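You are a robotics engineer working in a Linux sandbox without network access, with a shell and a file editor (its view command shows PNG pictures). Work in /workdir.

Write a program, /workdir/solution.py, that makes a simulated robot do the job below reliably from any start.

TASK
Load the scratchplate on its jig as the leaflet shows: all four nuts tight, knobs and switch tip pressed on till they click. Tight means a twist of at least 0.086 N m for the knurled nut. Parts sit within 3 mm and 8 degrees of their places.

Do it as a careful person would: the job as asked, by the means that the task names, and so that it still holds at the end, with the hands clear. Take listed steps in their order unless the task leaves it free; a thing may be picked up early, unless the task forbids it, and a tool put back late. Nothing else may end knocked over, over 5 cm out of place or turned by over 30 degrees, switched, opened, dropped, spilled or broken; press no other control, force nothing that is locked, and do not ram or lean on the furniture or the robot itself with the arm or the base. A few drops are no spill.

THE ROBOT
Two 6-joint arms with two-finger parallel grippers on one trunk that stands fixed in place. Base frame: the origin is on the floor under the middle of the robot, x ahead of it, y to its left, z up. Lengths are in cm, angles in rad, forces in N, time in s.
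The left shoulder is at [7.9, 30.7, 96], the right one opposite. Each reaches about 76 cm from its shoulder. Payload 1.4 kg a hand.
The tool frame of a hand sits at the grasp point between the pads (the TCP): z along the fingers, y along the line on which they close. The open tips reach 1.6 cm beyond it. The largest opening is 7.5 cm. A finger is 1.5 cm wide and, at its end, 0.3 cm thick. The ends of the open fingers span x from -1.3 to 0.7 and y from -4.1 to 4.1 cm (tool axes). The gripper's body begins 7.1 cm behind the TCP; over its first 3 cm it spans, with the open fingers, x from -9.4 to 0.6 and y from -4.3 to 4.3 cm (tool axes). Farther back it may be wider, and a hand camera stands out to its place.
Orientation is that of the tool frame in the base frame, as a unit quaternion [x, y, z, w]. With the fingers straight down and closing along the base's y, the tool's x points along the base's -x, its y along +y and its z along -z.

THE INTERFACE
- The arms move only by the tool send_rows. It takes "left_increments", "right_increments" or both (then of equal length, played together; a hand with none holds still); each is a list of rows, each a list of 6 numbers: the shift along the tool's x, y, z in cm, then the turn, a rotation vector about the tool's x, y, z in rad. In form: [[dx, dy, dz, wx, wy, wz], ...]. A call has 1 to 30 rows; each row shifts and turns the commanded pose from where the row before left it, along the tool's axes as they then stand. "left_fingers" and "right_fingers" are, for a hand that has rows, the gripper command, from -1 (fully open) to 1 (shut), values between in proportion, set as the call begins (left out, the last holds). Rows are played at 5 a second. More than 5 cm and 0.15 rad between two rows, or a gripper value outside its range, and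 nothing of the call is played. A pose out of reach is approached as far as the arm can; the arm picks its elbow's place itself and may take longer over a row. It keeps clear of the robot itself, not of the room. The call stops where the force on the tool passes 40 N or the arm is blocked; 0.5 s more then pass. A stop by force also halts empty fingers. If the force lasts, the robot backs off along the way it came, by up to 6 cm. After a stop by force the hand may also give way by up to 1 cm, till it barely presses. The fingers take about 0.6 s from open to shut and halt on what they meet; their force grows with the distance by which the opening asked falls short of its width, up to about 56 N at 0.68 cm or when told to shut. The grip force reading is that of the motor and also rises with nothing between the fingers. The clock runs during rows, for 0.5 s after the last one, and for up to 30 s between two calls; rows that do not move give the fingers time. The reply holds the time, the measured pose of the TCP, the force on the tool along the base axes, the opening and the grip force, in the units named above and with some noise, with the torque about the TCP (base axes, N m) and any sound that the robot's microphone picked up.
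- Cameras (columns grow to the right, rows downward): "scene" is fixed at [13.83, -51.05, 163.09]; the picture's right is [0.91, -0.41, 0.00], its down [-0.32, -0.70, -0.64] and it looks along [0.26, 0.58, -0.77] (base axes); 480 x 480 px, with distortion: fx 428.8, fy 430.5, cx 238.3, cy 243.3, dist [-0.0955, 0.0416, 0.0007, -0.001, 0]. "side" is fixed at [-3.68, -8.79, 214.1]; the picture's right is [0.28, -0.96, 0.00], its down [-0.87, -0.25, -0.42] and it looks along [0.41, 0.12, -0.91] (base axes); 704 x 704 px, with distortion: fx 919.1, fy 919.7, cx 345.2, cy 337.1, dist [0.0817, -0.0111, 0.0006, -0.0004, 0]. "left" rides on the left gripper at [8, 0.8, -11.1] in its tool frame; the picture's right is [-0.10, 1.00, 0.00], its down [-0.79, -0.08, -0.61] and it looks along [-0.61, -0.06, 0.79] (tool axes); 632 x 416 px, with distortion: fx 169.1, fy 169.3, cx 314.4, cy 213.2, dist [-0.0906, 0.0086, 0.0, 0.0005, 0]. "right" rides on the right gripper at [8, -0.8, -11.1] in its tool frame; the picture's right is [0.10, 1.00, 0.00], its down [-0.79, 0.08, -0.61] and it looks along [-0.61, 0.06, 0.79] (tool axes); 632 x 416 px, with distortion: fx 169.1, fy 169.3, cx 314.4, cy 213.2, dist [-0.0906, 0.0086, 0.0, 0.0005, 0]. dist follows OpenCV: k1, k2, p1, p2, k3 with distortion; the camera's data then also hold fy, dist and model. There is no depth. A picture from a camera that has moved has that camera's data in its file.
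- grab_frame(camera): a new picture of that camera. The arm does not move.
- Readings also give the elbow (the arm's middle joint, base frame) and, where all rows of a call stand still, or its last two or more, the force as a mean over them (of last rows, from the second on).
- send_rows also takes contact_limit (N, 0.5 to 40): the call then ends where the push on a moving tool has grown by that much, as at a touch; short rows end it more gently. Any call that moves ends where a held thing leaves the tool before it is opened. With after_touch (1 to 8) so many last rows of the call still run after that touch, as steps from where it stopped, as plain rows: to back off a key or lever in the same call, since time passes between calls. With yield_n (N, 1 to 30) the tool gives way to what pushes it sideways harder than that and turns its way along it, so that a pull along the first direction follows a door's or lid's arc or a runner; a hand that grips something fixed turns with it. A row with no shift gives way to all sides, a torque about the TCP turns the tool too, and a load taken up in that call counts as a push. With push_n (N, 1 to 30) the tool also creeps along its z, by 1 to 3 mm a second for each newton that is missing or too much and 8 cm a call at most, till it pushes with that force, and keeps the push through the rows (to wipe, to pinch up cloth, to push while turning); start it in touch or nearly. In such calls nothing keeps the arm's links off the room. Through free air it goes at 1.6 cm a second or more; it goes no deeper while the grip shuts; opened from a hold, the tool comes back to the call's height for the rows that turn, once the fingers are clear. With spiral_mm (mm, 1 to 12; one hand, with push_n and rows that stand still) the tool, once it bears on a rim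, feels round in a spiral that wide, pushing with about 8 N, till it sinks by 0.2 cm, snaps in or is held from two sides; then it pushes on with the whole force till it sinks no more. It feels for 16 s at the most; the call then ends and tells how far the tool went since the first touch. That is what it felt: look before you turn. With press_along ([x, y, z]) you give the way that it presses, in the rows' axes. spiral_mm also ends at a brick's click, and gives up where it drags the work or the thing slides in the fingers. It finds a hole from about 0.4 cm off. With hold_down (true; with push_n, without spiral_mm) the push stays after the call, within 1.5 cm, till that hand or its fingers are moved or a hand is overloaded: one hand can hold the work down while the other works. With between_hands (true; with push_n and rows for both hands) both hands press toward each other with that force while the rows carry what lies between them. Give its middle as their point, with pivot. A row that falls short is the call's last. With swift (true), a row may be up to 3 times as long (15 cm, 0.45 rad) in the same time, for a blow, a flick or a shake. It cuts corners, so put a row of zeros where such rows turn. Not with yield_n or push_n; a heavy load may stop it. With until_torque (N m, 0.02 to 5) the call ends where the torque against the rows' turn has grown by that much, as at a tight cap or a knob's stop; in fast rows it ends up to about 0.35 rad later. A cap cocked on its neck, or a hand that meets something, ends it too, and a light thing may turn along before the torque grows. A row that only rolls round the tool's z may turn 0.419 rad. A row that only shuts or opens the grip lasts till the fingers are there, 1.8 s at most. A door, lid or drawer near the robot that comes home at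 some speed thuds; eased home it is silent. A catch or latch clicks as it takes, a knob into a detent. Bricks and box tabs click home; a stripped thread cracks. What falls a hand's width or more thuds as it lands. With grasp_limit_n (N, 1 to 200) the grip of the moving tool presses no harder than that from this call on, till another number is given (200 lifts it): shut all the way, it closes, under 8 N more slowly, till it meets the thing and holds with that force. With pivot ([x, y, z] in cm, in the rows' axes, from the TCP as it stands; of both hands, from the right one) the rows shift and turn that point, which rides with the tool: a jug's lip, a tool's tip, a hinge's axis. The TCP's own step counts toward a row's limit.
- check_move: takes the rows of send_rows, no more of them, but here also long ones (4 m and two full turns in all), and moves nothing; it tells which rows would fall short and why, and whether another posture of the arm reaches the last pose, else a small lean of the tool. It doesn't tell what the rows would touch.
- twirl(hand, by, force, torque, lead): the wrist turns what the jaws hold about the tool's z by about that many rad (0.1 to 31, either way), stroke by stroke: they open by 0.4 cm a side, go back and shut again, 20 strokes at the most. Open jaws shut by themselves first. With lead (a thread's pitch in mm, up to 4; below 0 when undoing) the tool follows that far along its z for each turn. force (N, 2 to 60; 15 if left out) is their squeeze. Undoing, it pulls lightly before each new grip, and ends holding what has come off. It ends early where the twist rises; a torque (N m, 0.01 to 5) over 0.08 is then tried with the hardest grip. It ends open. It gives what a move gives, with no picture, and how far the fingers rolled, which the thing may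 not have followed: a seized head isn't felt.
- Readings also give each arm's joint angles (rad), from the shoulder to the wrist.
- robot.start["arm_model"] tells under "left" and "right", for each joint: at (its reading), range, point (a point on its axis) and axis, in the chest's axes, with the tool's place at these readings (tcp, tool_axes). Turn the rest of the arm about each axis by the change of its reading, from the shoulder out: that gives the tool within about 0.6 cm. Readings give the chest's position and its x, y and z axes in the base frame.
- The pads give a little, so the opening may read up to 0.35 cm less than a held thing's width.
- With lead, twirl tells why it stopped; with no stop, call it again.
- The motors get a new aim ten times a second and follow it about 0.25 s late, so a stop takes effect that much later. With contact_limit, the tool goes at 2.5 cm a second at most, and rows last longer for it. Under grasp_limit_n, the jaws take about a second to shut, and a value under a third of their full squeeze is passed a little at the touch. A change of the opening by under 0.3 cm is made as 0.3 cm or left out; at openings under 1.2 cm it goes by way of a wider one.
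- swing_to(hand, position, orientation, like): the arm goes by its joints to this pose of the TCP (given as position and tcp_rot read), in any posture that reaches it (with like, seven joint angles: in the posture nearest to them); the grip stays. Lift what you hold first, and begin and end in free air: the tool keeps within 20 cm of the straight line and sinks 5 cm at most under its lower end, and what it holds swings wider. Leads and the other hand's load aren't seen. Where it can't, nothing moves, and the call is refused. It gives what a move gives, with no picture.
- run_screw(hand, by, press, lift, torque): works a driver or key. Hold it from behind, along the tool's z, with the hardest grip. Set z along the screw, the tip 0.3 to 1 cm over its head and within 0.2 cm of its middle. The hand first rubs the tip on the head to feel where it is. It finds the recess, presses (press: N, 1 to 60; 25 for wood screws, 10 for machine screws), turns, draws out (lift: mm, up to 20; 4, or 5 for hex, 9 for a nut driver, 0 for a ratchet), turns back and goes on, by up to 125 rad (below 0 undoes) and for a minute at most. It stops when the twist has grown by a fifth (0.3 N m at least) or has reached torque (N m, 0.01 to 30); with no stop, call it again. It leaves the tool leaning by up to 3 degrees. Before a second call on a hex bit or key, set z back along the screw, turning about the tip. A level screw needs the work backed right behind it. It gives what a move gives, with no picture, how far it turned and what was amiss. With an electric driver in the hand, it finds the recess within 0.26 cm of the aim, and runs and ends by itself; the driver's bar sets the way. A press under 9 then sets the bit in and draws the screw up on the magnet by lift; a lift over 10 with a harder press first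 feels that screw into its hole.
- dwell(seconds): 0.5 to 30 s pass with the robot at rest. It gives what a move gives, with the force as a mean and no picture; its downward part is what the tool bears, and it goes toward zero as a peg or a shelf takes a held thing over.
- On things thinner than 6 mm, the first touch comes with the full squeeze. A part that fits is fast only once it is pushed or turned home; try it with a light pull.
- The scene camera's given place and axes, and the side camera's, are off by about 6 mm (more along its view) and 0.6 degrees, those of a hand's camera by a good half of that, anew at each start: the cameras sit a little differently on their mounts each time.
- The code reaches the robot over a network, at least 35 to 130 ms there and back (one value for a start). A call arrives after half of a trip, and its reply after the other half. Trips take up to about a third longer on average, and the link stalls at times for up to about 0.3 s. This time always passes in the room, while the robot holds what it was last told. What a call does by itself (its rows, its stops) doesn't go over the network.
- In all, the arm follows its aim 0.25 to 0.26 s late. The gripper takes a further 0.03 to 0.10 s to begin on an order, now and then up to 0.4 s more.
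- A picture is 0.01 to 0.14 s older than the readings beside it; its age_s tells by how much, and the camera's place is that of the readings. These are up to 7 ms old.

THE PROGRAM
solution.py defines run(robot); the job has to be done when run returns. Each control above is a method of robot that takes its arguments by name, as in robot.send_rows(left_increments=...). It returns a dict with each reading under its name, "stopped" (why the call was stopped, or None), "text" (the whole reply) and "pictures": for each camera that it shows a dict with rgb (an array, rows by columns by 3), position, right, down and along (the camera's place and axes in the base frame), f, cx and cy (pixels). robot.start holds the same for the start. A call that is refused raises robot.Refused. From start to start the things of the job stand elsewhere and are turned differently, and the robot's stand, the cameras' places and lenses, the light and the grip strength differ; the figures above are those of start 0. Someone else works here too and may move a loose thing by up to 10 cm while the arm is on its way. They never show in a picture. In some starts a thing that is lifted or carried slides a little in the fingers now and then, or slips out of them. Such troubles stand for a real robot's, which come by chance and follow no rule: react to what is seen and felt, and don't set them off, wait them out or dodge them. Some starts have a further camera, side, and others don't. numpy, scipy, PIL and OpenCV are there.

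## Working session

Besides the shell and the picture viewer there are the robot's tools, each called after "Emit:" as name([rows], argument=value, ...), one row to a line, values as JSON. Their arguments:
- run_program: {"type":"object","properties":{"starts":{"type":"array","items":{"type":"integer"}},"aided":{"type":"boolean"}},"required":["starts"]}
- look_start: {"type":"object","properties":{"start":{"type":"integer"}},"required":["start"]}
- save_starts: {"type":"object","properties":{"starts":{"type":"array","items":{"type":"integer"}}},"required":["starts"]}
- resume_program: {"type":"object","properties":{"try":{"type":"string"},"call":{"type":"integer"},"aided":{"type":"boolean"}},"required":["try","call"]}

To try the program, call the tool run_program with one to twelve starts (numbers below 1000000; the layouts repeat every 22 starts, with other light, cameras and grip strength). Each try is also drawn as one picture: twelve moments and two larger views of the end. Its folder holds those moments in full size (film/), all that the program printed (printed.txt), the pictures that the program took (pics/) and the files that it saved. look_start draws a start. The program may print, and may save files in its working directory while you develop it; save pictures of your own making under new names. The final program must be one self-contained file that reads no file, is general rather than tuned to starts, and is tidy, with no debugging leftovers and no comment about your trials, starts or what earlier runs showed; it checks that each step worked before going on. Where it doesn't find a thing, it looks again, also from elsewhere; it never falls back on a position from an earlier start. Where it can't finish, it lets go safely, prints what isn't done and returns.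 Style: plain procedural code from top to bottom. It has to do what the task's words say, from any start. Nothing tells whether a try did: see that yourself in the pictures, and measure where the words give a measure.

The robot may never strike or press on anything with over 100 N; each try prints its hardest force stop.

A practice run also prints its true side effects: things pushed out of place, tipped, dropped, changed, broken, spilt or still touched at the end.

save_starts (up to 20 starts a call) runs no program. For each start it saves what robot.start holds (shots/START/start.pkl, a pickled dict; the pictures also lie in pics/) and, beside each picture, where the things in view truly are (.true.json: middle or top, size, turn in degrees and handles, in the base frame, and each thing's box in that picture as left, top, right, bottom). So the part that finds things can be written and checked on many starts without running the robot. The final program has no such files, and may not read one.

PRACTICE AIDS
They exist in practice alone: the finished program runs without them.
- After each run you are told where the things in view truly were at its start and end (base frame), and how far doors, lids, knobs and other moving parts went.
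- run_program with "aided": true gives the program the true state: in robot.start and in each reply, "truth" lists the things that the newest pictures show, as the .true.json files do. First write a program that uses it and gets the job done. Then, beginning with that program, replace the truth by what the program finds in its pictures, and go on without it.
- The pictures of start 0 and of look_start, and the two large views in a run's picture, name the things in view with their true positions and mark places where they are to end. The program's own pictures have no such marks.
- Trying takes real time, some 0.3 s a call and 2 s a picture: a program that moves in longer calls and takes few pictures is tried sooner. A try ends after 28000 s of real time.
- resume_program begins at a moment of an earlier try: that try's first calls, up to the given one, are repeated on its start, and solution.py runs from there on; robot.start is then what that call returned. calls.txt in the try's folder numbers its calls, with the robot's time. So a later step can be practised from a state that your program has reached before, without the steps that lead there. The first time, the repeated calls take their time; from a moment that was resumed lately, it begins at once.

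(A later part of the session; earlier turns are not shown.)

```bash
cd /workdir; cat src/f_job.py src/g_fasten.py src/h_run.py dev/hooks.py
```

```text
# ------------------------------------------------------------- loose fits

# For each kind: the height of its underside when seated and when it first meets what takes it,
# and how far to turn it to and fro when it does not go in.
SEATS = {"pickup": (2.2, 2.6, 0.02), "cap": (2.42, 4.05, 0.025), "switch": (1.03, 2.6, 0.05), "pot": (2.1, 2.6, 0.13),
         "jack": (1.4, 2.6, 0.05)}


def come_over(hand, hover):
    """Carry the held part to a pose just over its place; False if it has slid in the fingers."""
    travel(hand, raised(hover, 1.1) @ inv(state[hand]["held"]["grip"]))
    if slid(hand, look(hand)):
        return False
    align(hand, hover)
    return True


def lower(hand, target, rim, twist=0.0):
    """Bring the held part past the rim at which it may catch, down to a target; False if it does not get there."""
    part = state[hand]["held"]
    drop = rim - target[2, 3]
    on_rim, hover = raised(target, drop), raised(target, drop + 0.2)
    if not come_over(hand, hover):
        return False
    for sizes in ((0.07, 0.14), (0.08, 0.15, 0.22, 0.15), (0.1, 0.2, 0.3, 0.37, 0.25, 0.15)):
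        descend(hand, raised(on_rim, -min(drop + 0.12, 0.5)) @ inv(part["grip"]))
        view = look(hand, steady=False)
        note("  first", to_six(inv(target) @ part["pose"]), view["agree"], tr(part))
        if part["pose"][2, 3] > rim - 0.27:
            tool = on_rim @ inv(part["grip"])
            move(hand, raised(tool, 0.25), tool, step=0.3)
            if rub(hand, tool, target[:2, 3], corner_of(tool)[2] - 0.27, sizes, twist):
                carry(hand, where(hand))
                part["grip"] = inv(where(hand)) @ raised(target, part["pose"][2, 3] - target[2, 3])
            view = look(hand, steady=False)
            note("  rubbed", to_six(inv(target) @ part["pose"]), view["agree"], tr(part))
        if target[2, 3] + 0.12 < part["pose"][2, 3] <= rim - 0.27:
            descend(hand, raised(target, -0.15) @ inv(part["grip"]), 0.06)
            view = look(hand, steady=False)
            note("  down", to_six(inv(target) @ part["pose"]), view["agree"], tr(part))
        if part["pose"][2, 3] < target[2, 3] + min(0.3, 0.45 * drop) and misfit(part, target)[0] < 0.35:
            return True
        move(hand, raised(hover, 0.2) @ inv(part["grip"]), step=0.4, rest=2)
        if slid(hand, look(hand)):
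            return False
        align(hand, hover)
    return False


def sits(hand, part, target):
    """Whether a part that was let go is down in its place. If it is caught higher up, its pose is corrected."""
    view, shape, others = look(hand), SHAPES[part["kind"]], surroundings(part)
    size = abs(points_of(part["kind"], np.eye(4))).max(0)
    seated = search_pose([view], shape, nudges(target, 0.08, 5), others)[1]
    poses = [target @ shift(0, 0, lift) @ turn(axis, share * min(lift / size[1 - axis], 0.3))
             for lift in (0.2, 0.3, 0.45, 0.6, 0.9, 1.2, 1.6) for axis, share in ((0, 0), (0, -1), (0, 1), (1, -1), (1, 1))
             if lift < SEATS[part["kind"]][1] - target[2, 3] + 0.1]
    found, caught = max((search_pose([view], shape, nudges(pose, 0.08, 5), others) for pose in poses), key=lambda fit: fit[1])
    note("  sits?", seated, caught, to_six(inv(target) @ found), tr(part))
    part["pose"] = target if caught < seated + 0.08 else found
    return caught < seated + 0.08


def insert(hand, target):
    """Lower the held part into its pocket, or a cap over its pickup, and let go."""
    part = state[hand]["held"]
    if not lower(hand, target, *SEATS[part["kind"]][1:]):
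        return False
    let_go(hand)
    return sits(hand, part, target)


def easiest_part(kind, target):
    """The loose part of a kind that is easiest to bring to a target. If none is known, it is looked for."""
    def ease(part):
        try:
            return plan_move(part, target)["merit"]
        except Trouble:
            return -np.inf

    loose = of_kind(kind, False) or [dict(kind=kind, pose=shift(*HANDY), placed=False)]
    return max(loose, key=ease) if len(loose) > 1 else loose[0]


def load(kind, place, height, put):
    """Put a part of a kind in one of its places."""
    target = flat(*place, 0, height)
    bring(easiest_part(kind, target), target, put)


# --------------------------------------------------------------- the plate

PLATE_TOP = 3.85
CAP_TOP = 4.24
HOLE_MIDDLES = np.c_[STUDS + SLOTS, np.zeros(7)]


def thread_plate(hand, target):
    """Lower the held plate over the shafts till the fingertips are just over the caps; False if it has slid too far."""
    plate = state[hand]["held"]
    travel(hand, raised(target, 3.1) @ inv(plate["grip"]))
    for _ in range(14):
        view = look(hand)
        plate["pose"], fit = fit_plate([view], plate["pose"], level_frame(view["tool"], apply(view["tool"], (0, 0, 1))))
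        plate["grip"] = inv(view["tool"]) @ plate["pose"]
        level = target @ inv(plate["grip"])
        last = np.clip(CAP_TOP + 0.08 - apply(level, PAD)[:, 2].min() + target[2, 3], 4.55, 5.3)
        holes = apply(plate["pose"], HOLE_MIDDLES[:3])
        aside, highest = np.linalg.norm((holes - HOLE_MIDDLES[:3])[:, :2], axis=1).max(), holes[:, 2].max()
        note("  plate", fit, to_six(inv(target) @ plate["pose"]), aside, last, view["agree"], tr(plate))
        if fit < 0.42 or merit(hand, raised(level, last - target[2, 3] + 0.5)[None], plate["width"], height_maps(plate))[0] < -9:
            return False
        if highest < min(last + 0.25, 5.45) and aside < 0.3:
            return True
        if highest < 5.55 and aside < 0.3:
            descend(hand, raised(level, last - target[2, 3]), 0.02)
        elif highest > 6.0 and aside < 0.1 and plate["pose"][2, 2] > 0.9995:
            descend(hand, raised(level, 5.3 - target[2, 3]), 0.02)
        else:
            settle(hand, raised(state[hand]["aim"], max(0, 6.15 - plate["pose"][2, 3])), raised(level, 6.15 - target[2, 3]),
                   step=0.5, within=0.06, tries=2)
    return False


def fingertips_on(hand, point):
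    """The most upright pose in which the open fingers stand on the plate to both sides of a point."""
    leans = np.arange(0.1, 0.95, 0.05)
    poses = hand_pose(point, 0.0, leans)
    return poses[np.argmax(merit(hand, raised(poses, 0.1), 5.3, height_maps(of_kind("plate")[0])) - leans)]


def lay_plate(hand, over):
    """Put the plate on, and work it down over the bushings and the caps with the fingertips."""
    plate, target = state[hand]["held"], raised(over, POST_TOP - over[2, 3])
    if not thread_plate(hand, target):
        return False
    let_go(hand)
    plate["pose"] = raised(target, 0.35)
    state["ground"] = np.maximum(state["ground"], np.float32(1.3) * state["stand"])
    spots = np.array([(-2.2, 2.0, 0), (-2.2, -3.6, 0), (2.5, 2.0, 0)])
    for attempt in range(8):
        travel(hand, fingertips_on(hand, (-4.0, 0, 7.2)), 5.3)
        plate["pose"], fit = fit_plate([look(hand)], plate["pose"], plate["pose"])
        rises = apply(plate["pose"], HOLE_MIDDLES)[:, 2] - target[2, 3]
        note("  laid", fit, to_six(inv(target) @ plate["pose"]), rises.max(), tr(plate))
        if fit > 0.45 and rises.max() < 0.22 and misfit(plate, target)[0] < 0.25:
            plate["pose"] = target
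            return True
        spot = spots[np.argsort(-apply(plate["pose"], spots)[:, 2])[attempt // 2 % 3]]
        touch = apply(plate["pose"] if fit > 0.45 else raised(target, 0.5), spot + [0, 0, 0.25])
        tool = fingertips_on(hand, [*spot[:2], touch[2]])
        on_plate = shift(*(touch - spot)[:2]) @ tool
        travel(hand, raised(on_plate, 0.5))
        glide(hand, [raised(on_plate, 0.2), on_plate, on_plate, on_plate, tool, tool], [0, 0, 0.3, 0.4, 0.4, 0.4], 0.5)
        rub(hand, tool, spot, PLATE_TOP + 0.08, ((0.06, 0.12), (0.1, 0.17, 0.24, 0.12))[attempt % 2], 0.012)
        move(hand, raised(tool, 0.7), step=0.4)
    raise Trouble("the plate does not go down")


# ---------------------------------------------------- nuts, knobs and tip

BUSHING_TOPS = (4.32, 4.32, 4.32, 4.45)
SHAFT_TOPS = (5.96, 5.72, 5.72, 4.75)
PITCH = 0.075
NUT_TWIST = 0.15
NUT_OPENING = 2.4


def stud_at(target):
    return int(np.argmin([norm(target[:2, 3] - stud) for stud in STUDS]))


def free_arc(hand, stud, tool, maps):
    """The first and last heading of the widest clockwise arc round a stud that a tool pose about the origin can follow."""
    headings = outward(hand, stud) + np.arange(1.8, -1.81, -0.1)
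    poses = flat(*stud, headings) @ tool
    elbows = inverse(hand, read_pose(hand, poses))[0][:, 2]
    free = (arm_room(hand, poses) > 0.1) & (elbows > 0.72) & (clearance(raised(poses, 0.15), NUT_OPENING + 0.3, maps) > 0)
    runs = [run for run in np.split(np.arange(len(free)), np.flatnonzero(np.diff(free)) + 1) if free[run[0]]]
    run = max(runs, key=len, default=[18])
    spare = max(0, len(run) - 25) // 2
    return headings[run[spare]], headings[run[-1 - spare]]


def nut_arc(hand, stud):
    """A tool pose about the origin for turning a nut, as upright as the reach allows, and the ends of its arc."""
    maps, options = height_maps(), []
    for lean in np.arange(0.1, 0.8, 0.05):
        tool = pad_pose(lean, PLATE_TOP + 0.02, PLATE_TOP + 0.4)
        first, last = free_arc(hand, stud, tool, maps)
        options.append((np.log(first - last + 0.01) - 2.5 * lean, tool, first, last))
    _, tool, first, last = max(options, key=lambda option: option[0])
    if first - last < 0.3:
        raise Trouble("a nut is out of reach")
    return tool, first, last


def swing(hand, stud, tool, heading, step, wait, shake=0, **options):
    """Turn the hand round a stud to a heading, by step a row and after some rows of waiting; returns how far it got."""
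    arm = state[hand]
    start = heading + wrap(hand_angles(arm["aim"])[0] - heading)
    headings = np.r_[[start] * wait, np.linspace(start, heading, int(abs(heading - start) / step) + 2)[1:]]
    poses = flat(*stud, headings) @ tool
    reads = list(commands(hand, poses))
    if step < 0.15:
        reads = fine_steps(hand, arm["command"], reads)
    arm["aim"] = poses[-1]
    play(hand, reads + (shaken(hand, reads[-1], shake, 0.6) if shake else []), swift=step > 0.15, **options)
    return abs(wrap(hand_angles(arm["aim"])[0] - start))


def has_nut(hand):
    return abs(reading(hand, "gripper_width") - 1.48) < 0.2


def run_down(hand, stud, tool, first, last, height):
    """Run a nut nearly down from a height, in quick strokes with a light grip; False if the fingers keep missing it."""
    misses = 0
    while height > PLATE_TOP + 0.05 and misses < 3:
        level = raised(tool, max(0.08, height - PLATE_TOP - 0.2))
        angle = swing(hand, stud, level, last, 0.3, 1, opening=1.25, grasp_limit_n=200)
        misses = 0 if has_nut(hand) else misses + 1
        height -= has_nut(hand) * angle * PITCH / (2 * np.pi)
        ended = lag(hand)[:3], reading(hand, "gripper_width"), reading(hand, "finger_force"), reading(hand, "wrist_torque")[2]
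        swing(hand, stud, level, first, 0.3, 1, 3, opening=NUT_OPENING)
        note("    run", height, *ended, lag(hand)[:3])
        learn(hand, 0.4)
    return misses < 3


def tighten(hand, stud, tool, first, last):
    """Turn a nut on with a hard grip, till twice in a row the twist passes what is asked for."""
    firm = misses = 0
    for _ in range(24):
        angle = swing(hand, stud, tool, max(last, first - 1.6), 0.14, 4, opening=0, grasp_limit_n=50, until_torque=NUT_TWIST)
        resists = "torque" in (state["reply"]["stopped"] or "") or reading(hand, "wrist_torque")[2] > NUT_TWIST + 0.15
        firm, misses = ((firm + 1) * resists, 0) if has_nut(hand) else (firm, misses + 1)
        note("    tighten", angle, resists, reading(hand, "gripper_width"), reading(hand, "wrist_torque")[2], lag(hand)[:3])
        if firm == 2 or misses == 4:
            break
        swing(hand, stud, raised(tool, 0.04), first, 0.28, 3, 4, opening=NUT_OPENING, grasp_limit_n=200)
    fingers(hand, NUT_OPENING, rows=4)
    return firm == 2


def nut_height(hand, nut, stud):
    """How high on its stud the nut is seen, and how well its edges fit there."""
    view = look(hand)
    pose, fit = max((search_pose([view], SHAPES["nut"], nudges(shift(*stud, z), 0.05, 3), surroundings(nut))
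                     for z in np.arange(PLATE_TOP - 0.1, 4.6, 0.05)), key=lambda found: found[1])
    note("  nut at", pose[2, 3], fit, view["agree"], tr(nut))
    return pose[2, 3], fit


def screw_on(hand, target):
    """Set the held nut on its bushing, start it, run it down and tighten it."""
    nut, index = state[hand]["held"], stud_at(target)
    stud, top = STUDS[index], BUSHING_TOPS[index]
    tool = inv(nut["grip"])
    tool = turn(2, -hand_angles(tool)[0]) @ shift(0, 0, top) @ tool
    first, last = free_arc(hand, stud, tool, height_maps(nut))
    if first > last:
        target = flat(*stud, yaw_of(turn(2, first) @ tool @ nut["grip"]), top)
    if not lower(hand, target, SHAFT_TOPS[index]):
        return False
    if first > last:
        swing(hand, stud, raised(tool, -0.15), last, 0.12, 0)
    let_go(hand)
    nut["pose"] = target
    tool, first, last = nut_arc(hand, stud)
    note("  arc", hand_angles(tool), first, last)
    height = top - 0.02
    for _ in range(3):
        start = flat(*stud, first) @ tool
        travel(hand, raised(start, 1.6), NUT_OPENING)
        nut_height(hand, nut, stud)
        settle(hand, raised(start, 0.3), within=0.08)
        tight = run_down(hand, stud, tool, first, last, height) and tighten(hand, stud, tool, first, last)
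        move(hand, raised(state[hand]["aim"], 1.6), step=0.6, rest=2)
        height, fit = nut_height(hand, nut, stud)
        if tight:
            nut["pose"] = shift(*stud, PLATE_TOP)
            return True
        if fit < 0.2:
            break
    state["parts"] = [part for part in state["parts"] if part is not nut]
    return False


def press_on(hand, target):
    """Put the held knob or tip on its shaft and press, harder and harder, till it clicks."""
    part, state["heard"] = state[hand]["held"], []
    if not lower(hand, target, SHAFT_TOPS[stud_at(target)]):
        return False
    tool, rise = target @ inv(part["grip"]), give(hand, measured(hand))[1]
    for force in range(5, 33, 3):
        clicked = any("snap" in sound or "click" in sound for sound in state["heard"])
        carry(hand, where(hand))
        if clicked or misfit(part, target)[0] > 0.5:
            break
        glide(hand, [tool] * 2, force * rise, 0.4)
        note("    press", force, lag(hand)[:3], reading(hand, "ft_force"))
    if not any("snap" in sound or "click" in sound for sound in state["heard"]):
        move(hand, where(hand), raised(where(hand), 2.0), step=0.5)
        return False
    let_go(hand)
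    part["pose"] = raised(target, -0.1)
    look(hand)
    note("  pressed on", tr(part))
    return True


# ----------------------------------------------------------------- the job

# The leaflet's steps in their order: the kind of part, its place, its height there, and how it is fitted.
STEPS = ([("pickup", slot, SEATS["pickup"][0], insert) for slot in SLOTS]
         + [("cap", slot, SEATS["cap"][0], insert) for slot in SLOTS]
         + [(kind, STUDS[k], SEATS[kind][0], insert) for kind, k in (("pot", 1), ("pot", 2), ("jack", 3), ("switch", 0))]
         + [("plate", (0, 0), 4.7, lay_plate)]
         + [("nut", stud, top, screw_on) for stud, top in zip(STUDS, BUSHING_TOPS)]
         + [("tip", STUDS[0], 5.35, press_on), ("knob", STUDS[1], 4.6, press_on), ("knob", STUDS[2], 4.6, press_on)])


def withdraw():
    """Put down what is still held, and take both arms away."""
    for hand in SIDE:
        for action in ([put_aside] if state[hand]["held"] else []) + [park]:
            try:
                action(hand)
            except (Trouble, state["robot"].Refused):
                if state[hand]["held"]:
                    fingers(hand, state[hand]["held"]["width"] + 1.0)
                    state[hand]["held"] = None
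                back_off()


def run(robot):
    begin(robot)
    done = 0
    try:
        survey()
        for step in STEPS:
            load(*step)
            done += 1
            checkpoint(step[0])
        print("The scratchplate is loaded.")
    except (Trouble, robot.Refused) as trouble:
        print("Stopped because %s. Not done: %s." % (trouble, ", ".join(step[0] for step in STEPS[done:])))
    withdraw()


import pickle as _pk, time as _time
_LOG=[];_OUT=open('out.txt','w');_T0=_time.time();_CALLS=[0]
np.set_printoptions(precision=3,suppress=True,linewidth=200)
def note(*w):
    print(f"[{_CALLS[0]} {state['reply']['time_s']:.0f}s]",*[round(x,3) if isinstance(x,float) else x for x in w],file=_OUT,flush=True)
class _Spy:
    def __init__(s,r): s.r=r;s.start=r.start;s.Refused=r.Refused
    def __getattr__(s,n):
        f=getattr(s.r,n)
        def g(**k):
            x=f(**k);_CALLS[0]+=1
            if n!='grab_frame':
                L=[l for l in x['text'].split('\n') if not l.startswith(('time_s','left_','right_','chest','left joints','right joints','stops so far'))]
                if L and n!='check_move': note('  TEXT',n,' | '.join(L)[:600])
            if 'truth' in x and x['truth']: state['truth']=x['truth']
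            return x
        return g
_look0=look
def look(*a,**k):
    v=_look0(*a,**k);v['call']=_CALLS[0];v['mount']=state[v['hand']]['mount'];v['bench']=state['bench'];v['truth']=state.get('truth')
    _LOG.append({k:x for k,x in v.items() if k not in('soft',)});return v
def save():
    _pk.dump(_LOG,open('views.pkl','wb'))
    _pk.dump({k:v for k,v in state.items() if k not in('robot',)},open('state.pkl','wb'))
    note('real',_time.time()-_T0)
def truth(name):
    return [inv(state['bench'])@flat(t['centre'][0],t['centre'][1],rad(t['yaw']),74) for t in state['robot'].start['truth'] if name in t['name']]
main=run
def run(robot):
    import traceback
    try: main(_Spy(robot))
    except Exception: print(traceback.format_exc()[-150:]);note(traceback.format_exc())
    save()
def tr(part):
    kind=part['kind'];T=[t for t in state.get('truth',[]) if {'pickup':'coil','pot':'potent','tip':'tip','switch':'toggle'}.get(kind,kind) in t['name']]
    if not T: return None
    n=[t['centre'] for t in state['robot'].start['truth'] if 'nut' in t['name']]
    B=state['bench']
    if abs(yaw_of(B))<0.1 and len(n)==4: B=shift(n[0][0]+20.7,max(c[1] for c in n)+19.4,74)
    t=min(T,key=lambda t:norm(apply(inv(B),t['centre'])[:2]-part['pose'][:2,3]))
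    return 'T',apply(inv(B),t['centre'])[:2].round(2).tolist(),t['yaw'],t['tilt'],np.round(np.array(t['foot_top_z'])-74,2).tolist()
def checkpoint(w=''):
    _pk.dump(dict({k:v for k,v in state.items() if k not in('robot','reply')},parts=[dict(p,views=[]) for p in state['parts']]),open('ck%d.pkl'%_CALLS[0],'wb'));note('CK',w)
def resume(robot,path,call):
    state.clear();state.update(_pk.load(open('/workdir/runs/'+path,'rb')));state.update(robot=robot,reply=robot.start);_CALLS[0]=call
    for h in SIDE: state[h].setdefault('doubt',9.0);state[h].setdefault('practised',bool(state[h]['sights']))
    for p in state['parts']: p.setdefault('views',[])
```

```bash
cd /workdir; cat src/c_parts.py
```

```text
# ------------------------------------------------------------------- parts

def prism(outline, bottom, top, sharp=False):
    """An upright convex solid: its bounding planes and points along its edges."""
    rim = edge_points(outline, 0.0, 0.3)
    sides = np.roll(outline, -1, 0) - outline
    normals = np.c_[sides[:, 1], -sides[:, 0]] / np.linalg.norm(sides, axis=1, keepdims=True)
    planes = np.vstack([np.c_[normals, np.zeros(len(normals)), -(normals * outline).sum(1)],
                        [[0, 0, 1, -top], [0, 0, -1, bottom]]])
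    return dict(outline=outline, bottom=bottom, top=top, rim=rim, planes=planes, sharp=sharp)


def stadium(length, width):
    return oblong(length, width, width / 2, count=6)


def rod(diameter, bottom, top):
    return prism(disc(diameter, count=max(12, int(diameter * 11))), bottom, top)


def box(length, width, bottom, top, middle=(0, 0)):
    return prism(oblong(length, width, 0, middle), bottom, top, True)


SHAPES = {
    "pickup": [prism(stadium(8.36, 2.42), 0, 0.12), prism(stadium(6.47, 1.26), 0.12, 1.7),
               prism(stadium(6.6, 1.39), 1.7, 1.85)],
    "cap": [prism(stadium(6.98, 1.84), 0, 1.82)],
    "switch": [box(1.53, 1.76, 0, 2.53), rod(0.87, 2.53, 3.32), rod(0.38, 3.32, 4.93)],
    "pot": [rod(2.38, 0, 1.3), box(0.9, 1.58, 0, 1.1, (-1.44, 0)), rod(0.86, 1.3, 2.23), rod(0.59, 2.23, 3.63),
            *(box(0.38, 0.26, 0.25, 1.11, (-1.71, y)) for y in (-0.5, 0, 0.5))],
    "jack": [box(2.35, 1.85, 0, 2.18), rod(0.91, 2.18, 3.07)],
    "nut": [rod(1.52, 0, 0.38), rod(0.98, 0.37, 0.38)],
    "knob": [rod(1.9, 0, 1.43)],
    "tip": [rod(0.84, 0, 1.55)],
    "strip": [box(19.3, 2.8, 0, 0.3)],
    "peg": [rod(1.2, 0, 2.0)],
}


PLATE_OUTLINE = np.array([
    (6.95, 11.4), (6.4, 11.52), (5.7, 11.45), (5.25, 11.22), (4.45, 10.6), (2.95, 10.2), (1.75, 10.13), (-1.2, 10.13),
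    (-2.3, 10.28), (-3.65, 10.68), (-4.5, 11.22), (-5.5, 12.12), (-6.2, 12.48), (-6.7, 12.56), (-7.35, 12.44),
    (-7.76, 12.2), (-8.03, 11.8), (-8.13, 11.2), (-7.72, 8.9), (-7.52, 6.5), (-7.52, -5.05), (-7.33, -7.0),
    (-6.9, -8.85), (-6.55, -9.9), (-5.85, -10.9), (-4.95, -11.58), (-4.0, -11.92), (-3.3, -11.98), (-2.2, -11.82),
    (-1.63, -11.52), (-1.2, -10.9), (-0.48, -8.45), (0.08, -7.24), (0.55, -6.9), (1.45, -6.58), (2.05, -6.48),
    (7.0, -6.37), (7.5, -6.18), (7.88, -5.77), (8.13, -4.5), (8.12, -0.7), (7.78, 9.45), (7.6, 10.75), (7.35, 11.12)])
PLATE_HOLES = [stadium(7.1, 1.92) + slot for slot in SLOTS] + [disc(1.0, stud, 12) for stud in STUDS]
PLATE_THICKNESS = 0.2
SHAPES["plate"] = np.vstack([edge_points(PLATE_OUTLINE, PLATE_THICKNESS * 0.75, 0.6)]
                            + [edge_points(hole, PLATE_THICKNESS * 0.75, 0.35, -1) for hole in PLATE_HOLES])


PLATE_BODIES = [prism(piece[ConvexHull(piece).vertices], 0, PLATE_THICKNESS)
                for piece in (PLATE_OUTLINE[PLATE_OUTLINE[:, 1] > -7.3], PLATE_OUTLINE[19:33])]
JIG_BODY = prism(JIG_OUTLINE, 0, JIG_TOP)


def moved_planes(planes, pose):
    return planes @ inv(pose)


def hull_planes(points):
    return np.unique(ConvexHull(points).equations.round(5), axis=0)


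def behind(points, eye, planes, margin=0.03):
    """Which points a convex solid hides from the eye."""
    start, end = points @ planes[:, :3].T + planes[:, 3] + margin, planes[:, :3] @ eye + planes[:, 3] + margin
    share = start / np.where(abs(start - end) < 1e-9, 1e-9, start - end)
    enter = np.where(start > 0, np.where(end > 0, 2, share), 0).max(1)
    leave = np.where((start <= 0) & (end > 0), share, 1).min(1)
    return enter < leave


def seen_edges(shape, eye):
    """Points, tangents and outward normals of a shape's edges that show from an eye, in its frame."""
    rows = []
    for solid in shape:
        rim = solid["rim"]
        facing = ((eye - rim[:, 0]) * rim[:, 2]).sum(1) > 0
        for height, way in ((solid["top"], 1), (solid["bottom"], -1)):
            edge = rim[facing | (way * (eye[2] - height) > 0)].copy()
            edge[:, 0, 2] = height
            rows.append(edge)
        front = solid["planes"][:-2] @ np.append(eye, 1) > 0
        count = max(1, int((solid["top"] - solid["bottom"]) / 0.25))
        heights = solid["bottom"] + (np.arange(count) + 1) / (count + 1) * (solid["top"] - solid["bottom"])
        for k in np.flatnonzero((front != np.roll(front, 1)) | (front & solid["sharp"])):
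            outward = solid["planes"][k, :3] + solid["planes"][:-2][k - 1, :3]
            rows.append([[[*solid["outline"][k], z], [0, 0, 1], outward] for z in heights])
    rows = np.vstack(rows)
    for solid in shape if len(shape) > 1 else ():
        rows = rows[~behind(rows[:, 0], eye, solid["planes"])]
    return rows


def hand_solids(view):
    """The hand's own solids in a view, as planes in the bench frame."""
    tool = view["pose"] @ inv(view["mount"])
    blocks = [on_finger(block, side, view["opening"]) for block in FINGER_BLOCKS for side in (1, -1)]
    return [moved_planes(hull_planes(block), tool) for block in blocks + BODY_BLOCKS]


def shown_edges(view, shape, pose, others=()):
    """Edges of a shape at a bench pose that neither the hand nor other solids hide in a view."""
    eye = view["pose"][:3, 3]
    rows = shape if isinstance(shape, np.ndarray) else seen_edges(shape, apply(inv(pose), eye))
    points = apply(pose, rows[:, 0])
    if "solids" not in view:
        view["solids"] = hand_solids(view)
    keep = in_frame(view, pixels(view, points)) & (apply(inv(view["pose"]), points)[:, 2] > 1)
    for planes in view["solids"]:
        keep &= ~behind(points, eye, planes, -0.1)
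    for planes in others:
        keep &= ~behind(points, eye, planes)
    return rows[keep]


def contrast(view):
    """The picture with its dark tones spread, and the local direction of its edges."""
    if "tones" not in view:
        view["tones"] = 110 * np.log(view["soft"] + 25)
        across, down = (cv2.Sobel(view["tones"], -1, *order) / 8 for order in ((1, 0), (0, 1)))
        grain = np.dstack([(across ** 2 - down ** 2).mean(2), 2 * (across * down).mean(2), (across ** 2 + down ** 2).mean(2)])
        grain = cv2.GaussianBlur(grain, (0, 0), 0.6)
        view["grain"] = grain[..., :2] / (grain[..., 2:] + 16)
    return view["tones"], view["grain"]


def edge_agreement(view, spots, normals):
    """From -1 to 1 for each spot: how well an edge of the picture runs across the normal there."""
    grain = sample(contrast(view)[1], spots, cv2.INTER_LINEAR)
    return grain[..., 0] * (normals[:, 0] ** 2 - normals[:, 1] ** 2) + grain[..., 1] * 2 * normals[:, 0] * normals[:, 1]


def search_pose(views, shape, poses, others=()):
    """The best of many poses, all near the middle one, by the edges in the views."""
    middle, total, count = poses[len(poses) // 2], np.zeros(len(poses)), 0
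    for view in views:
        rows = shown_edges(view, shape, middle, others)
        if len(rows) > 5:
            into = inv(view["pose"]) @ poses
            normals = edge_normals(view, into[len(poses) // 2], *rows.transpose(1, 0, 2))[1]
            spots = project(view, np.einsum("kij,nj->kni", into[:, :3, :3], rows[:, 0]) + into[:, None, :3, 3])
            total += edge_agreement(view, spots, normals).sum(1)
            count += len(rows)
    return poses[np.argmax(total)], total.max() / (count + 10)


def nearest_edges(view, spots, normals, span):
    """The strongest change of colour along each normal: how far off it is, and its strength."""
    steps = np.arange(-span - 1, span + 1.01, 0.5)
    along = normals[:, ::-1] * [1, -1]
    line = spots[:, None] + steps[None, :, None] * normals[:, None]
    profile = sum(sample(contrast(view)[0], line + k * along[:, None]) for k in (-0.7, 0.7)) / 2
    change, steps = profile[:, 2:] - profile[:, :-2], steps[1:-1]
    strength = np.sqrt((change ** 2).mean(2))
    peaks = (strength[:, 1:-1] >= strength[:, :-2]) & (strength[:, 1:-1] >= strength[:, 2:])
    best = 1 + np.argmax(peaks * np.minimum(strength[:, 1:-1], 25) * np.exp(-(steps[1:-1] / span) ** 2), 1)
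    before, peak, after = (strength[np.arange(len(best)), best + k] for k in (-1, 0, 1))
    offset = steps[best] + 0.5 * np.clip(0.5 * (before - after) / np.minimum(before - 2 * peak + after, -1e-6), -1, 1)
    rise = change[np.arange(len(best)), best].mean(1)
    return offset + PART_BLEED * np.tanh(rise / 20), np.where(peaks.any(1), peak, 0)


PART_BLEED = 0.33


def fit_pose(views, shape, pose, spread, others=(), frame=None, spans=(2.5, 2, 1.5, 1.5)):
    """Refine a shape's pose by its edges. spread: how far it may be off, along and about the frame's axes."""
    frame = pose if frame is None else frame
    spread, offset = np.maximum(spread, 1e-4), np.zeros(6)

    def placed(six):
        return frame @ to_pose(six) @ inv(frame) @ pose

    for span in spans:
        found = []
        for view in views:
            rows = shown_edges(view, shape, placed(offset), others)
            if len(rows) > 5:
                spots, normals = edge_normals(view, inv(view["pose"]) @ placed(offset), *rows.transpose(1, 0, 2))
                away, strength = nearest_edges(view, spots, normals, span)
                found.append((view, rows[:, 0], spots + away[:, None] * normals, normals, strength))
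        if not found:
            return pose, 0.0
        trust = np.concatenate([np.clip((strength - 2.5) / 8, 0, 1) for *_, strength in found])

        def misses(six):
            return np.concatenate([((pixels(view, apply(placed(six), points)) - seen) * normals).sum(1)
                                   for view, points, seen, normals, _ in found])

        for _ in range(2):
            miss, slope = jacobian(misses, offset)
            weight = 2 * trust / (1 + (miss / (span / 3.5)) ** 2)
            offset = offset - np.linalg.solve(slope.T @ (weight[:, None] * slope) + np.diag(spread ** -2),
                                              slope.T @ (weight * miss) + offset / spread ** 2)
    return placed(offset), float((trust * (abs(miss) < 0.6)).sum() / (len(miss) + 5))


# ------------------------------------------------------------ finding them

def tints(view):
    """Lightness, redness and blueness of each pixel, as logarithms, against the green bench top."""
    if "tints" not in view:
        logs = np.log(view["soft"] + 6)
        values = np.dstack([logs.mean(2), logs[..., 0] - logs[..., 1], logs[..., 2] - logs[..., 1]])
        green = values[(view["hidden"] == 0) & (values[..., 1] + values[..., 2] < -0.2) & (values[..., 1] < -0.02)]
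        view["tints"] = values - (np.median(green, 0) if len(green) > 500 else np.array([4.6, -0.15, -0.23])).astype(np.float32)
    return view["tints"]


COLOURS = {
    "green": ((0.0, 0.0, 0.0), (0.6, 0.06, 0.06)),
    "cream": ((0.65, 0.24, 0.02), (0.25, 0.06, 0.07)),
    "black": ((-0.9, 0.22, 0.12), (0.5, 0.07, 0.10)),
    "steel": ((0.3, 0.22, 0.08), (0.45, 0.06, 0.09)),
    "brass": ((-0.1, 0.43, -0.55), (0.5, 0.10, 0.25)),
    "shell": ((-0.4, 0.85, -0.28), (0.5, 0.22, 0.25)),
    "coil": ((-1.0, 0.72, -0.55), (0.5, 0.25, 0.35)),
    "wood": ((0.25, 0.40, -0.25), (0.45, 0.06, 0.09)),
    "amber": ((0.0, 0.66, -0.75), (0.5, 0.14, 0.3)),
}


def likeness(values, colours):
    """From 0 to 1: how much tints look like the nearest of some colours."""
    return np.max([np.exp(-0.3 * (((values - COLOURS[name][0]) / COLOURS[name][1]) ** 2).sum(-1))
                   for name in colours.split()], 0)


# What shows of each kind: colours, height, filled outline, holes in it, weight.
PATCHES = {
    "plate": [("shell", 1.4, PLATE_OUTLINE, PLATE_HOLES, 1.0)],
    "cap": [("cream", 1.8, stadium(7.0, 1.8), [], 1.0)],
    "pickup": [("black coil", 0.3, stadium(8.3, 2.3), [], 0.9), ("steel", 1.9, stadium(6.0, 0.6), [], 0.6)],
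    "jack": [("black", 1.9, oblong(2.35, 1.85), [], 0.8), ("steel", 2.8, disc(0.9), [], 0.6)],
    "pot": [("steel", 1.3, disc(2.3), [], 0.8), ("brass", 3.1, disc(0.6), [], 0.5),
            ("brass coil", 1.1, oblong(0.7, 1.5, 0, (-1.55, 0)), [], 0.5)],
    "knob": [("black", 1.3, disc(1.9), [], 1.3)],
    "strip": [("wood brass", 0.3, oblong(19.3, 2.8), [], 1.3)],
    "nut": [("brass", 1.75, disc(1.5), [disc(0.8)], 1.3)],
    "switch": [("steel", 2.55, oblong(1.55, 1.75), [], 0.9), ("steel", 3.2, disc(0.8), [], 0.5)],
    "tip": [("amber", 0.4, oblong(1.5, 0.7), [], 1.3)],
}
COUNTS = {"plate": 1, "cap": 3, "pickup": 3, "jack": 1, "pot": 2, "knob": 2, "strip": 1, "nut": 4, "switch": 1, "tip": 1}
PERIODS = {"plate": 2 * np.pi, "pot": 2 * np.pi, "tip": 2 * np.pi, "knob": 0.0, "nut": 0.0}
ROUND = ("knob", "nut", "tip")
REST_HEIGHTS = {"plate": 1.2, "nut": 1.32, "tip": 0.42}
CELL = 0.2
LYING = turn(1, np.pi / 2) @ shift(0, 0, -0.78)


def resting(kind, x, y, yaw):
    """Pose of a loose part as it lies about on the bench."""
    return flat(x, y, yaw, REST_HEIGHTS.get(kind, 0.0)) @ (LYING if kind == "tip" else np.eye(4))


def colour_layer(views, colours, height, xs, ys):
    """For a level grid: how much its points look like some colours, in the mean over the views."""
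    grid = np.stack([*np.meshgrid(xs, ys, indexing="ij"), np.full((len(xs), len(ys)), height)], -1).astype(np.float32)
    total, weights = 0.0, 2e-5
    for view in views:
        points = apply(inv(view["pose"]), grid)
        spots = project(view, points)
        distance = np.linalg.norm(points, axis=-1)
        valid = (points[..., 2] > 1) & in_frame(view, spots, 2) & (sample(view["hidden"], spots, cv2.INTER_NEAREST) == 0)
        weight = valid * (view["pose"][2, 3] - height) / distance ** 3
        if colours not in view:
            view[colours] = likeness(tints(view), colours).astype(np.float32)
        total, weights = total + weight * sample(view[colours], spots, cv2.INTER_LINEAR), weights + weight
    return (total / weights).astype(np.float32)


def stencil(outline, holes, yaw):
    """Weights that sum the inside of an outline and subtract a band round it."""
    half = int(np.linalg.norm(outline, axis=1).max() / CELL) + 5
    fine = np.zeros((8 * half + 4,) * 2, np.uint8)
    for shape, value in [(outline, 255)] + [(hole, 0) for hole in holes]:
        spots = (shape @ turn(2, yaw)[:2, :2].T / CELL + half) * 4 + 1.5
        cv2.fillPoly(fine, [np.round(spots[:, ::-1] * 16).astype(np.int32)], value, shift=4)
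    band = cv2.dilate(fine, cv2.getStructuringElement(cv2.MORPH_ELLIPSE, (29, 29))) - cv2.dilate(fine, np.ones((5, 5)))
    inside, band = (cv2.resize(mask.astype(np.float32), None, fx=0.25, fy=0.25, interpolation=cv2.INTER_AREA)
                    for mask in (fine, band))
    return inside / inside.sum() - band / band.sum()


def candidates(views, kind, region, count):
    """The places in a region (x from, x to, y from, y to) whose colours look most like a kind."""
    large = kind in ("plate", "strip")
    margin = 14 if large else 5
    xs, ys = (np.arange(low - margin, high + margin, CELL) for low, high in (region[:2], region[2:]))
    layers = [colour_layer(views, colours, height, xs, ys) for colours, height, *_ in PATCHES[kind]]
    yaws = np.arange(0, PERIODS.get(kind, np.pi) + 1e-3, rad(3 if large else 10))
    best, best_yaw = np.full(layers[0].shape, -9.0), np.zeros(layers[0].shape)
    for yaw in yaws:
        scores = sum(weight * cv2.filter2D(layer, -1, stencil(outline, holes, yaw))
                     for layer, (_, _, outline, holes, weight) in zip(layers, PATCHES[kind]))
        best_yaw[scores > best] = yaw
        best = np.maximum(best, scores)
    edge = int(margin / CELL)
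    best[:edge], best[-edge:], best[:, :edge], best[:, -edge:] = -9, -9, -9, -9
    found = []
    for _ in range(count):
        i, j = np.unravel_index(np.argmax(best), best.shape)
        found.append((float(best[i, j]), xs[i], ys[j], best_yaw[i, j]))
        best[max(0, i - 7):i + 8, max(0, j - 7):j + 8] = -9
    return found


def corners(solid):
    return np.vstack([np.c_[solid["outline"], np.full(len(solid["outline"]), z)] for z in (solid["bottom"], solid["top"])])


def bodies(kind):
    return PLATE_BODIES if kind == "plate" else SHAPES[kind]


def points_of(kind, pose):
    return apply(pose, np.vstack([corners(solid) for solid in bodies(kind)]))


def grounded(kind, pose, height=0.0):
    """The pose moved up or down till its lowest point is at a height."""
    return shift(0, 0, height - points_of(kind, pose)[:, 2].min()) @ pose


def upright(part):
    return part["pose"][2, 2] > 0.8


def solids(parts, but=None):
    """The parts' convex solids as planes in the bench frame."""
    return [moved_planes(solid["planes"], part["pose"]) for part in parts if part is not but
            for solid in bodies(part["kind"])]


def carry(hand, tool):
    """Move the held part along with the tool."""
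    part = state[hand]["held"]
    if part:
        part["pose"] = tool @ part["grip"]


def nearest_views(views, pose, count):
    """The views that show a place best."""
    def worth(view):
        point = apply(inv(view["pose"]), pose[:3, 3] + [0, 0, 1])
        spot = project(view, point)[None]
        clear = point[2] > 1 and in_frame(view, spot, 10)[0] and not sample(view["hidden"], spot, cv2.INTER_NEAREST)[0]
        return clear * view["pose"][2, 3] / norm(point) ** 3
    return [view for view in sorted(views, key=worth, reverse=True)[:count] if worth(view) > 0]


def nudges(pose, reach_by, count, yaws=(0.0,)):
    """Poses on a level grid round one, turned about the upright; the given one is in the middle."""
    steps = np.linspace(-reach_by, reach_by, count)
    x, y, yaw = (grid.ravel() for grid in np.meshgrid(steps, steps, yaws, indexing="ij"))
    return flat(pose[0, 3] + x, pose[1, 3] + y, yaw) @ shift(-pose[0, 3], -pose[1, 3]) @ pose


def colour_match(views, kind, pose):
    """From 0 to 1: how well the views show a kind's colours at a pose."""
    base = pose @ inv(resting(kind, 0, 0, 0))
    matches, weights = [], []
    for colours, height, outline, holes, weight in PATCHES[kind]:
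        middle = outline.mean(0)
        inner = middle + (edge_points(outline, height, 0.4)[:, 0, :2] - middle) * (0.85 if holes else 0.6)
        points = apply(base, np.c_[inner, np.full(len(inner), height)])
        values = []
        for view in views:
            spots = pixels(view, points)
            clear = in_frame(view, spots) & (sample(view["hidden"], spots, cv2.INTER_NEAREST) == 0)
            values += list(likeness(sample(tints(view), spots, cv2.INTER_LINEAR), colours)[clear])
        matches.append(np.mean(values) if values else 0.0)
        weights.append(weight)
    return float(np.average(matches, weights=weights))


LEVEL = np.array([0.2, 0.2, 0.0, 0.0, 0.0, 0.06])


def amber_blot(view, point):
    """The tip's blot near a point: the eye, the ray to its middle, and its long axis. None if there is none."""
    eye = view["pose"][:3, 3]
    across = np.linalg.svd((point - eye)[None])[2][1:]
    grid = np.stack(np.meshgrid(*[np.arange(-2.6, 2.6, 0.05)] * 2), -1)
    _, redness, blueness = np.moveaxis(sample(tints(view), pixels(view, point + grid @ across), cv2.INTER_LINEAR), -1, 0)
    count, labels = cv2.connectedComponents(((redness > 0.36) & (blueness < -0.42)).astype(np.uint8))
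    blots = [blot for blot in (grid[labels == k] for k in range(1, count)) if 220 < len(blot) < 950]
    if not blots:
        return None
    blot = min(blots, key=lambda blot: norm(blot.mean(0)))
    ray, (spreads, axes) = point + blot.mean(0) @ across - eye, np.linalg.eigh(np.cov(blot.T))
    return eye, ray / norm(ray), axes[:, 1] @ across * (1 - spreads[0] / spreads[1])


def fit_tip(views, pose):
    """The tip's pose near a guess, standing or lying, and how far its blots are from that in the worst view."""
    middle = apply(pose, (0, 0, 0.78))
    blots = [amber_blot(view, middle) for view in views]
    if any(blot is None for blot in blots):
        return pose, np.inf
    eyes, rays, axes = (np.array(column) for column in zip(*blots))
    across, normals = np.eye(3) - rays[:, :, None] * rays[:, None], np.cross(rays, axes)
    way = np.linalg.eigh(normals[:, :2].T @ normals[:, :2])[1][:, 0]
    way = way * np.copysign(1, way @ pose[:2, 2])
    fits = []
    for height, stance in ((0.78, turn(1, np.pi * (pose[2, 2] < -0.8)) @ shift(0, 0, -0.78)), (0.42, LYING)):
        z = support(middle) + height
        x, y = np.linalg.solve(across.sum(0)[:2, :2], np.einsum("nij,nj->i", across, eyes - [0, 0, z])[:2])
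        found = flat(x, y, np.arctan2(way[1], way[0]), z) @ stance
        misses = np.linalg.norm(np.einsum("nij,nj->ni", across, eyes - [x, y, z]), axis=1)
        fits.append((found, float(np.hypot(misses, 0.7 * normals @ found[:3, 2]).max())))
    return min(fits, key=lambda fit: fit[1])


def end_darkness(view, pose):
    """How much darker than its side the tip's end toward the camera is, and which end that is (1 is the top)."""
    end = np.sign(apply(inv(pose), view["pose"][:3, 3])[2] - 0.78)
    face = [(x, y, 0.78 + 0.72 * end) for x in (-0.1, 0, 0.1) for y in (-0.1, 0, 0.1)]
    side = [(-0.3, y, z) for y in (-0.1, 0.1) for z in (0.5, 0.8, 1.1)]
    face, side = (sample(view["soft"], pixels(view, apply(pose, points)))[:, 0].mean() + 6 for points in (face, side))
    return float(np.log(side / face)), end


def pin_down(views, kind, pose, reach_by=0.4, others=(), any_yaw=False):
    """Best pose of a resting part near a guess, and how well its edges and its colours fit."""
    period = PERIODS.get(kind, np.pi)
    yaws = np.linspace(-0.12, 0.12, 7) * (0.4 if kind in ("plate", "strip") else 1) if period else (0.0,)
    about = shift(pose[:3, 3])
    fits = []
    for yaw in np.arange(0, period - 0.01, np.pi if kind == "tip" else np.pi / 12) if any_yaw and period else (0.0,):
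        guess = about @ turn(2, yaw) @ inv(about) @ pose
        found, edges = search_pose(views, SHAPES[kind], nudges(guess, reach_by, 2 * int(reach_by / 0.1) + 1, yaws), others)
        fits.append((edges + 0.6 * colour_match(views, kind, found), edges, found))
    _, edges, found = max(fits, key=lambda fit: fit[0])
    if kind == "pot":
        found, edges = max((search_pose(views, SHAPES[kind], nudges(found @ turn(2, yaw), 0.12, 5), others)
                            for yaw in np.linspace(-0.28, 0.28, 15)), key=lambda fit: fit[1])
    found, _ = fit_pose(views, SHAPES[kind], found, LEVEL * [1, 1, 1, 1, 1, period > 0], others, shift(found[:3, 3]))
    return found, edges, colour_match(views, kind, found)


def fit_plate(views, pose, pivot):
    """The plate's pose near a guess, from which it may have slid and tipped about a frame, and how well its edges fit."""
    shape, others = SHAPES["plate"], solids([part for part in state["parts"] if part["kind"] != "plate"])

    def refined(guess):
        for spans in ((4, 3), (2, 1.5, 1.5)):
            guess, fit = fit_pose(views, shape, guess, np.array([0.3, 0.3, 0.4, 0.05, 0.05, 0.03]), others, None, spans)
        return guess, fit

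    best = refined(pose)
    if best[1] < 0.55:
        x, y, z = (grid.ravel() for grid in np.meshgrid(np.linspace(-1.4, 1.4, 15), (-0.2, 0, 0.2), np.linspace(-1.4, 1.4, 15)))
        guesses = [search_pose(views, shape, pivot @ shift(x, y, z) @ turn(1, pitch) @ turn(0, roll) @ inv(pivot) @ pose, others)
                   for pitch in np.linspace(-0.54, 0.54, 37) for roll in ((-0.05, 0, 0.05) if abs(pitch) < 0.25 else (0,))]
        fits = [refined(guess) for guess, _ in sorted(guesses, key=lambda guess: -guess[1])[:6]]
        best = max(fits + [best], key=lambda fit: fit[1])
    return best


def overlap(kind, pose, part):
    """Whether a kind at a pose would stand where another part is."""
    points = apply(inv(part["pose"]) @ pose, [corners(solid).mean(0) for solid in bodies(kind)])
    return any((points @ solid["planes"][:-2, :3].T + solid["planes"][:-2, 3]).max(1).min() < 0.3
               for solid in bodies(part["kind"]))


def along_strip(views, strip):
    """The places on the strip whose edges look most like a nut."""
    found = []
    for x in np.arange(-9.0, 9.1, 0.6):
        guess = resting("nut", *apply(strip["pose"], [x, 0, 0])[:2], 0.0)
        pose, edges = search_pose(nearest_views(views, guess, 5), SHAPES["nut"], nudges(guess, 0.3, 7))
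        found.append((edges, pose[0, 3], pose[1, 3], 0.0))
    return sorted(found, reverse=True)


def identify(views, kind, known, region):
    """Likely loose parts of a kind that are not among the known ones, with their scores, the best first."""
    strips = [part for part in known if part["kind"] == "strip"]
    if kind == "nut":
        guesses = sum((along_strip(views, strip) for strip in strips), [])
        known = [part for part in known if part["kind"] != "strip"]
    else:
        guesses = candidates(views, kind, region, COUNTS[kind] + 5)
    found = []
    for score, x, y, yaw in guesses:
        pose = resting(kind, x, y, yaw)
        if score > 0.15 and not any(overlap(kind, pose, part) for part in known + [one for _, one in found]):
            near = nearest_views(views, pose, 5)
            pose, edges, match = pin_down(near, kind, pose, 0.4, [JIG_BODY["planes"]], kind in ("pot", "jack", "switch", "tip"))
            found.append((score + edges + match, dict(kind=kind, pose=pose, placed=False, views=[], marks=(score, edges, match))))
    return sorted(found, key=lambda one: -one[0])
```

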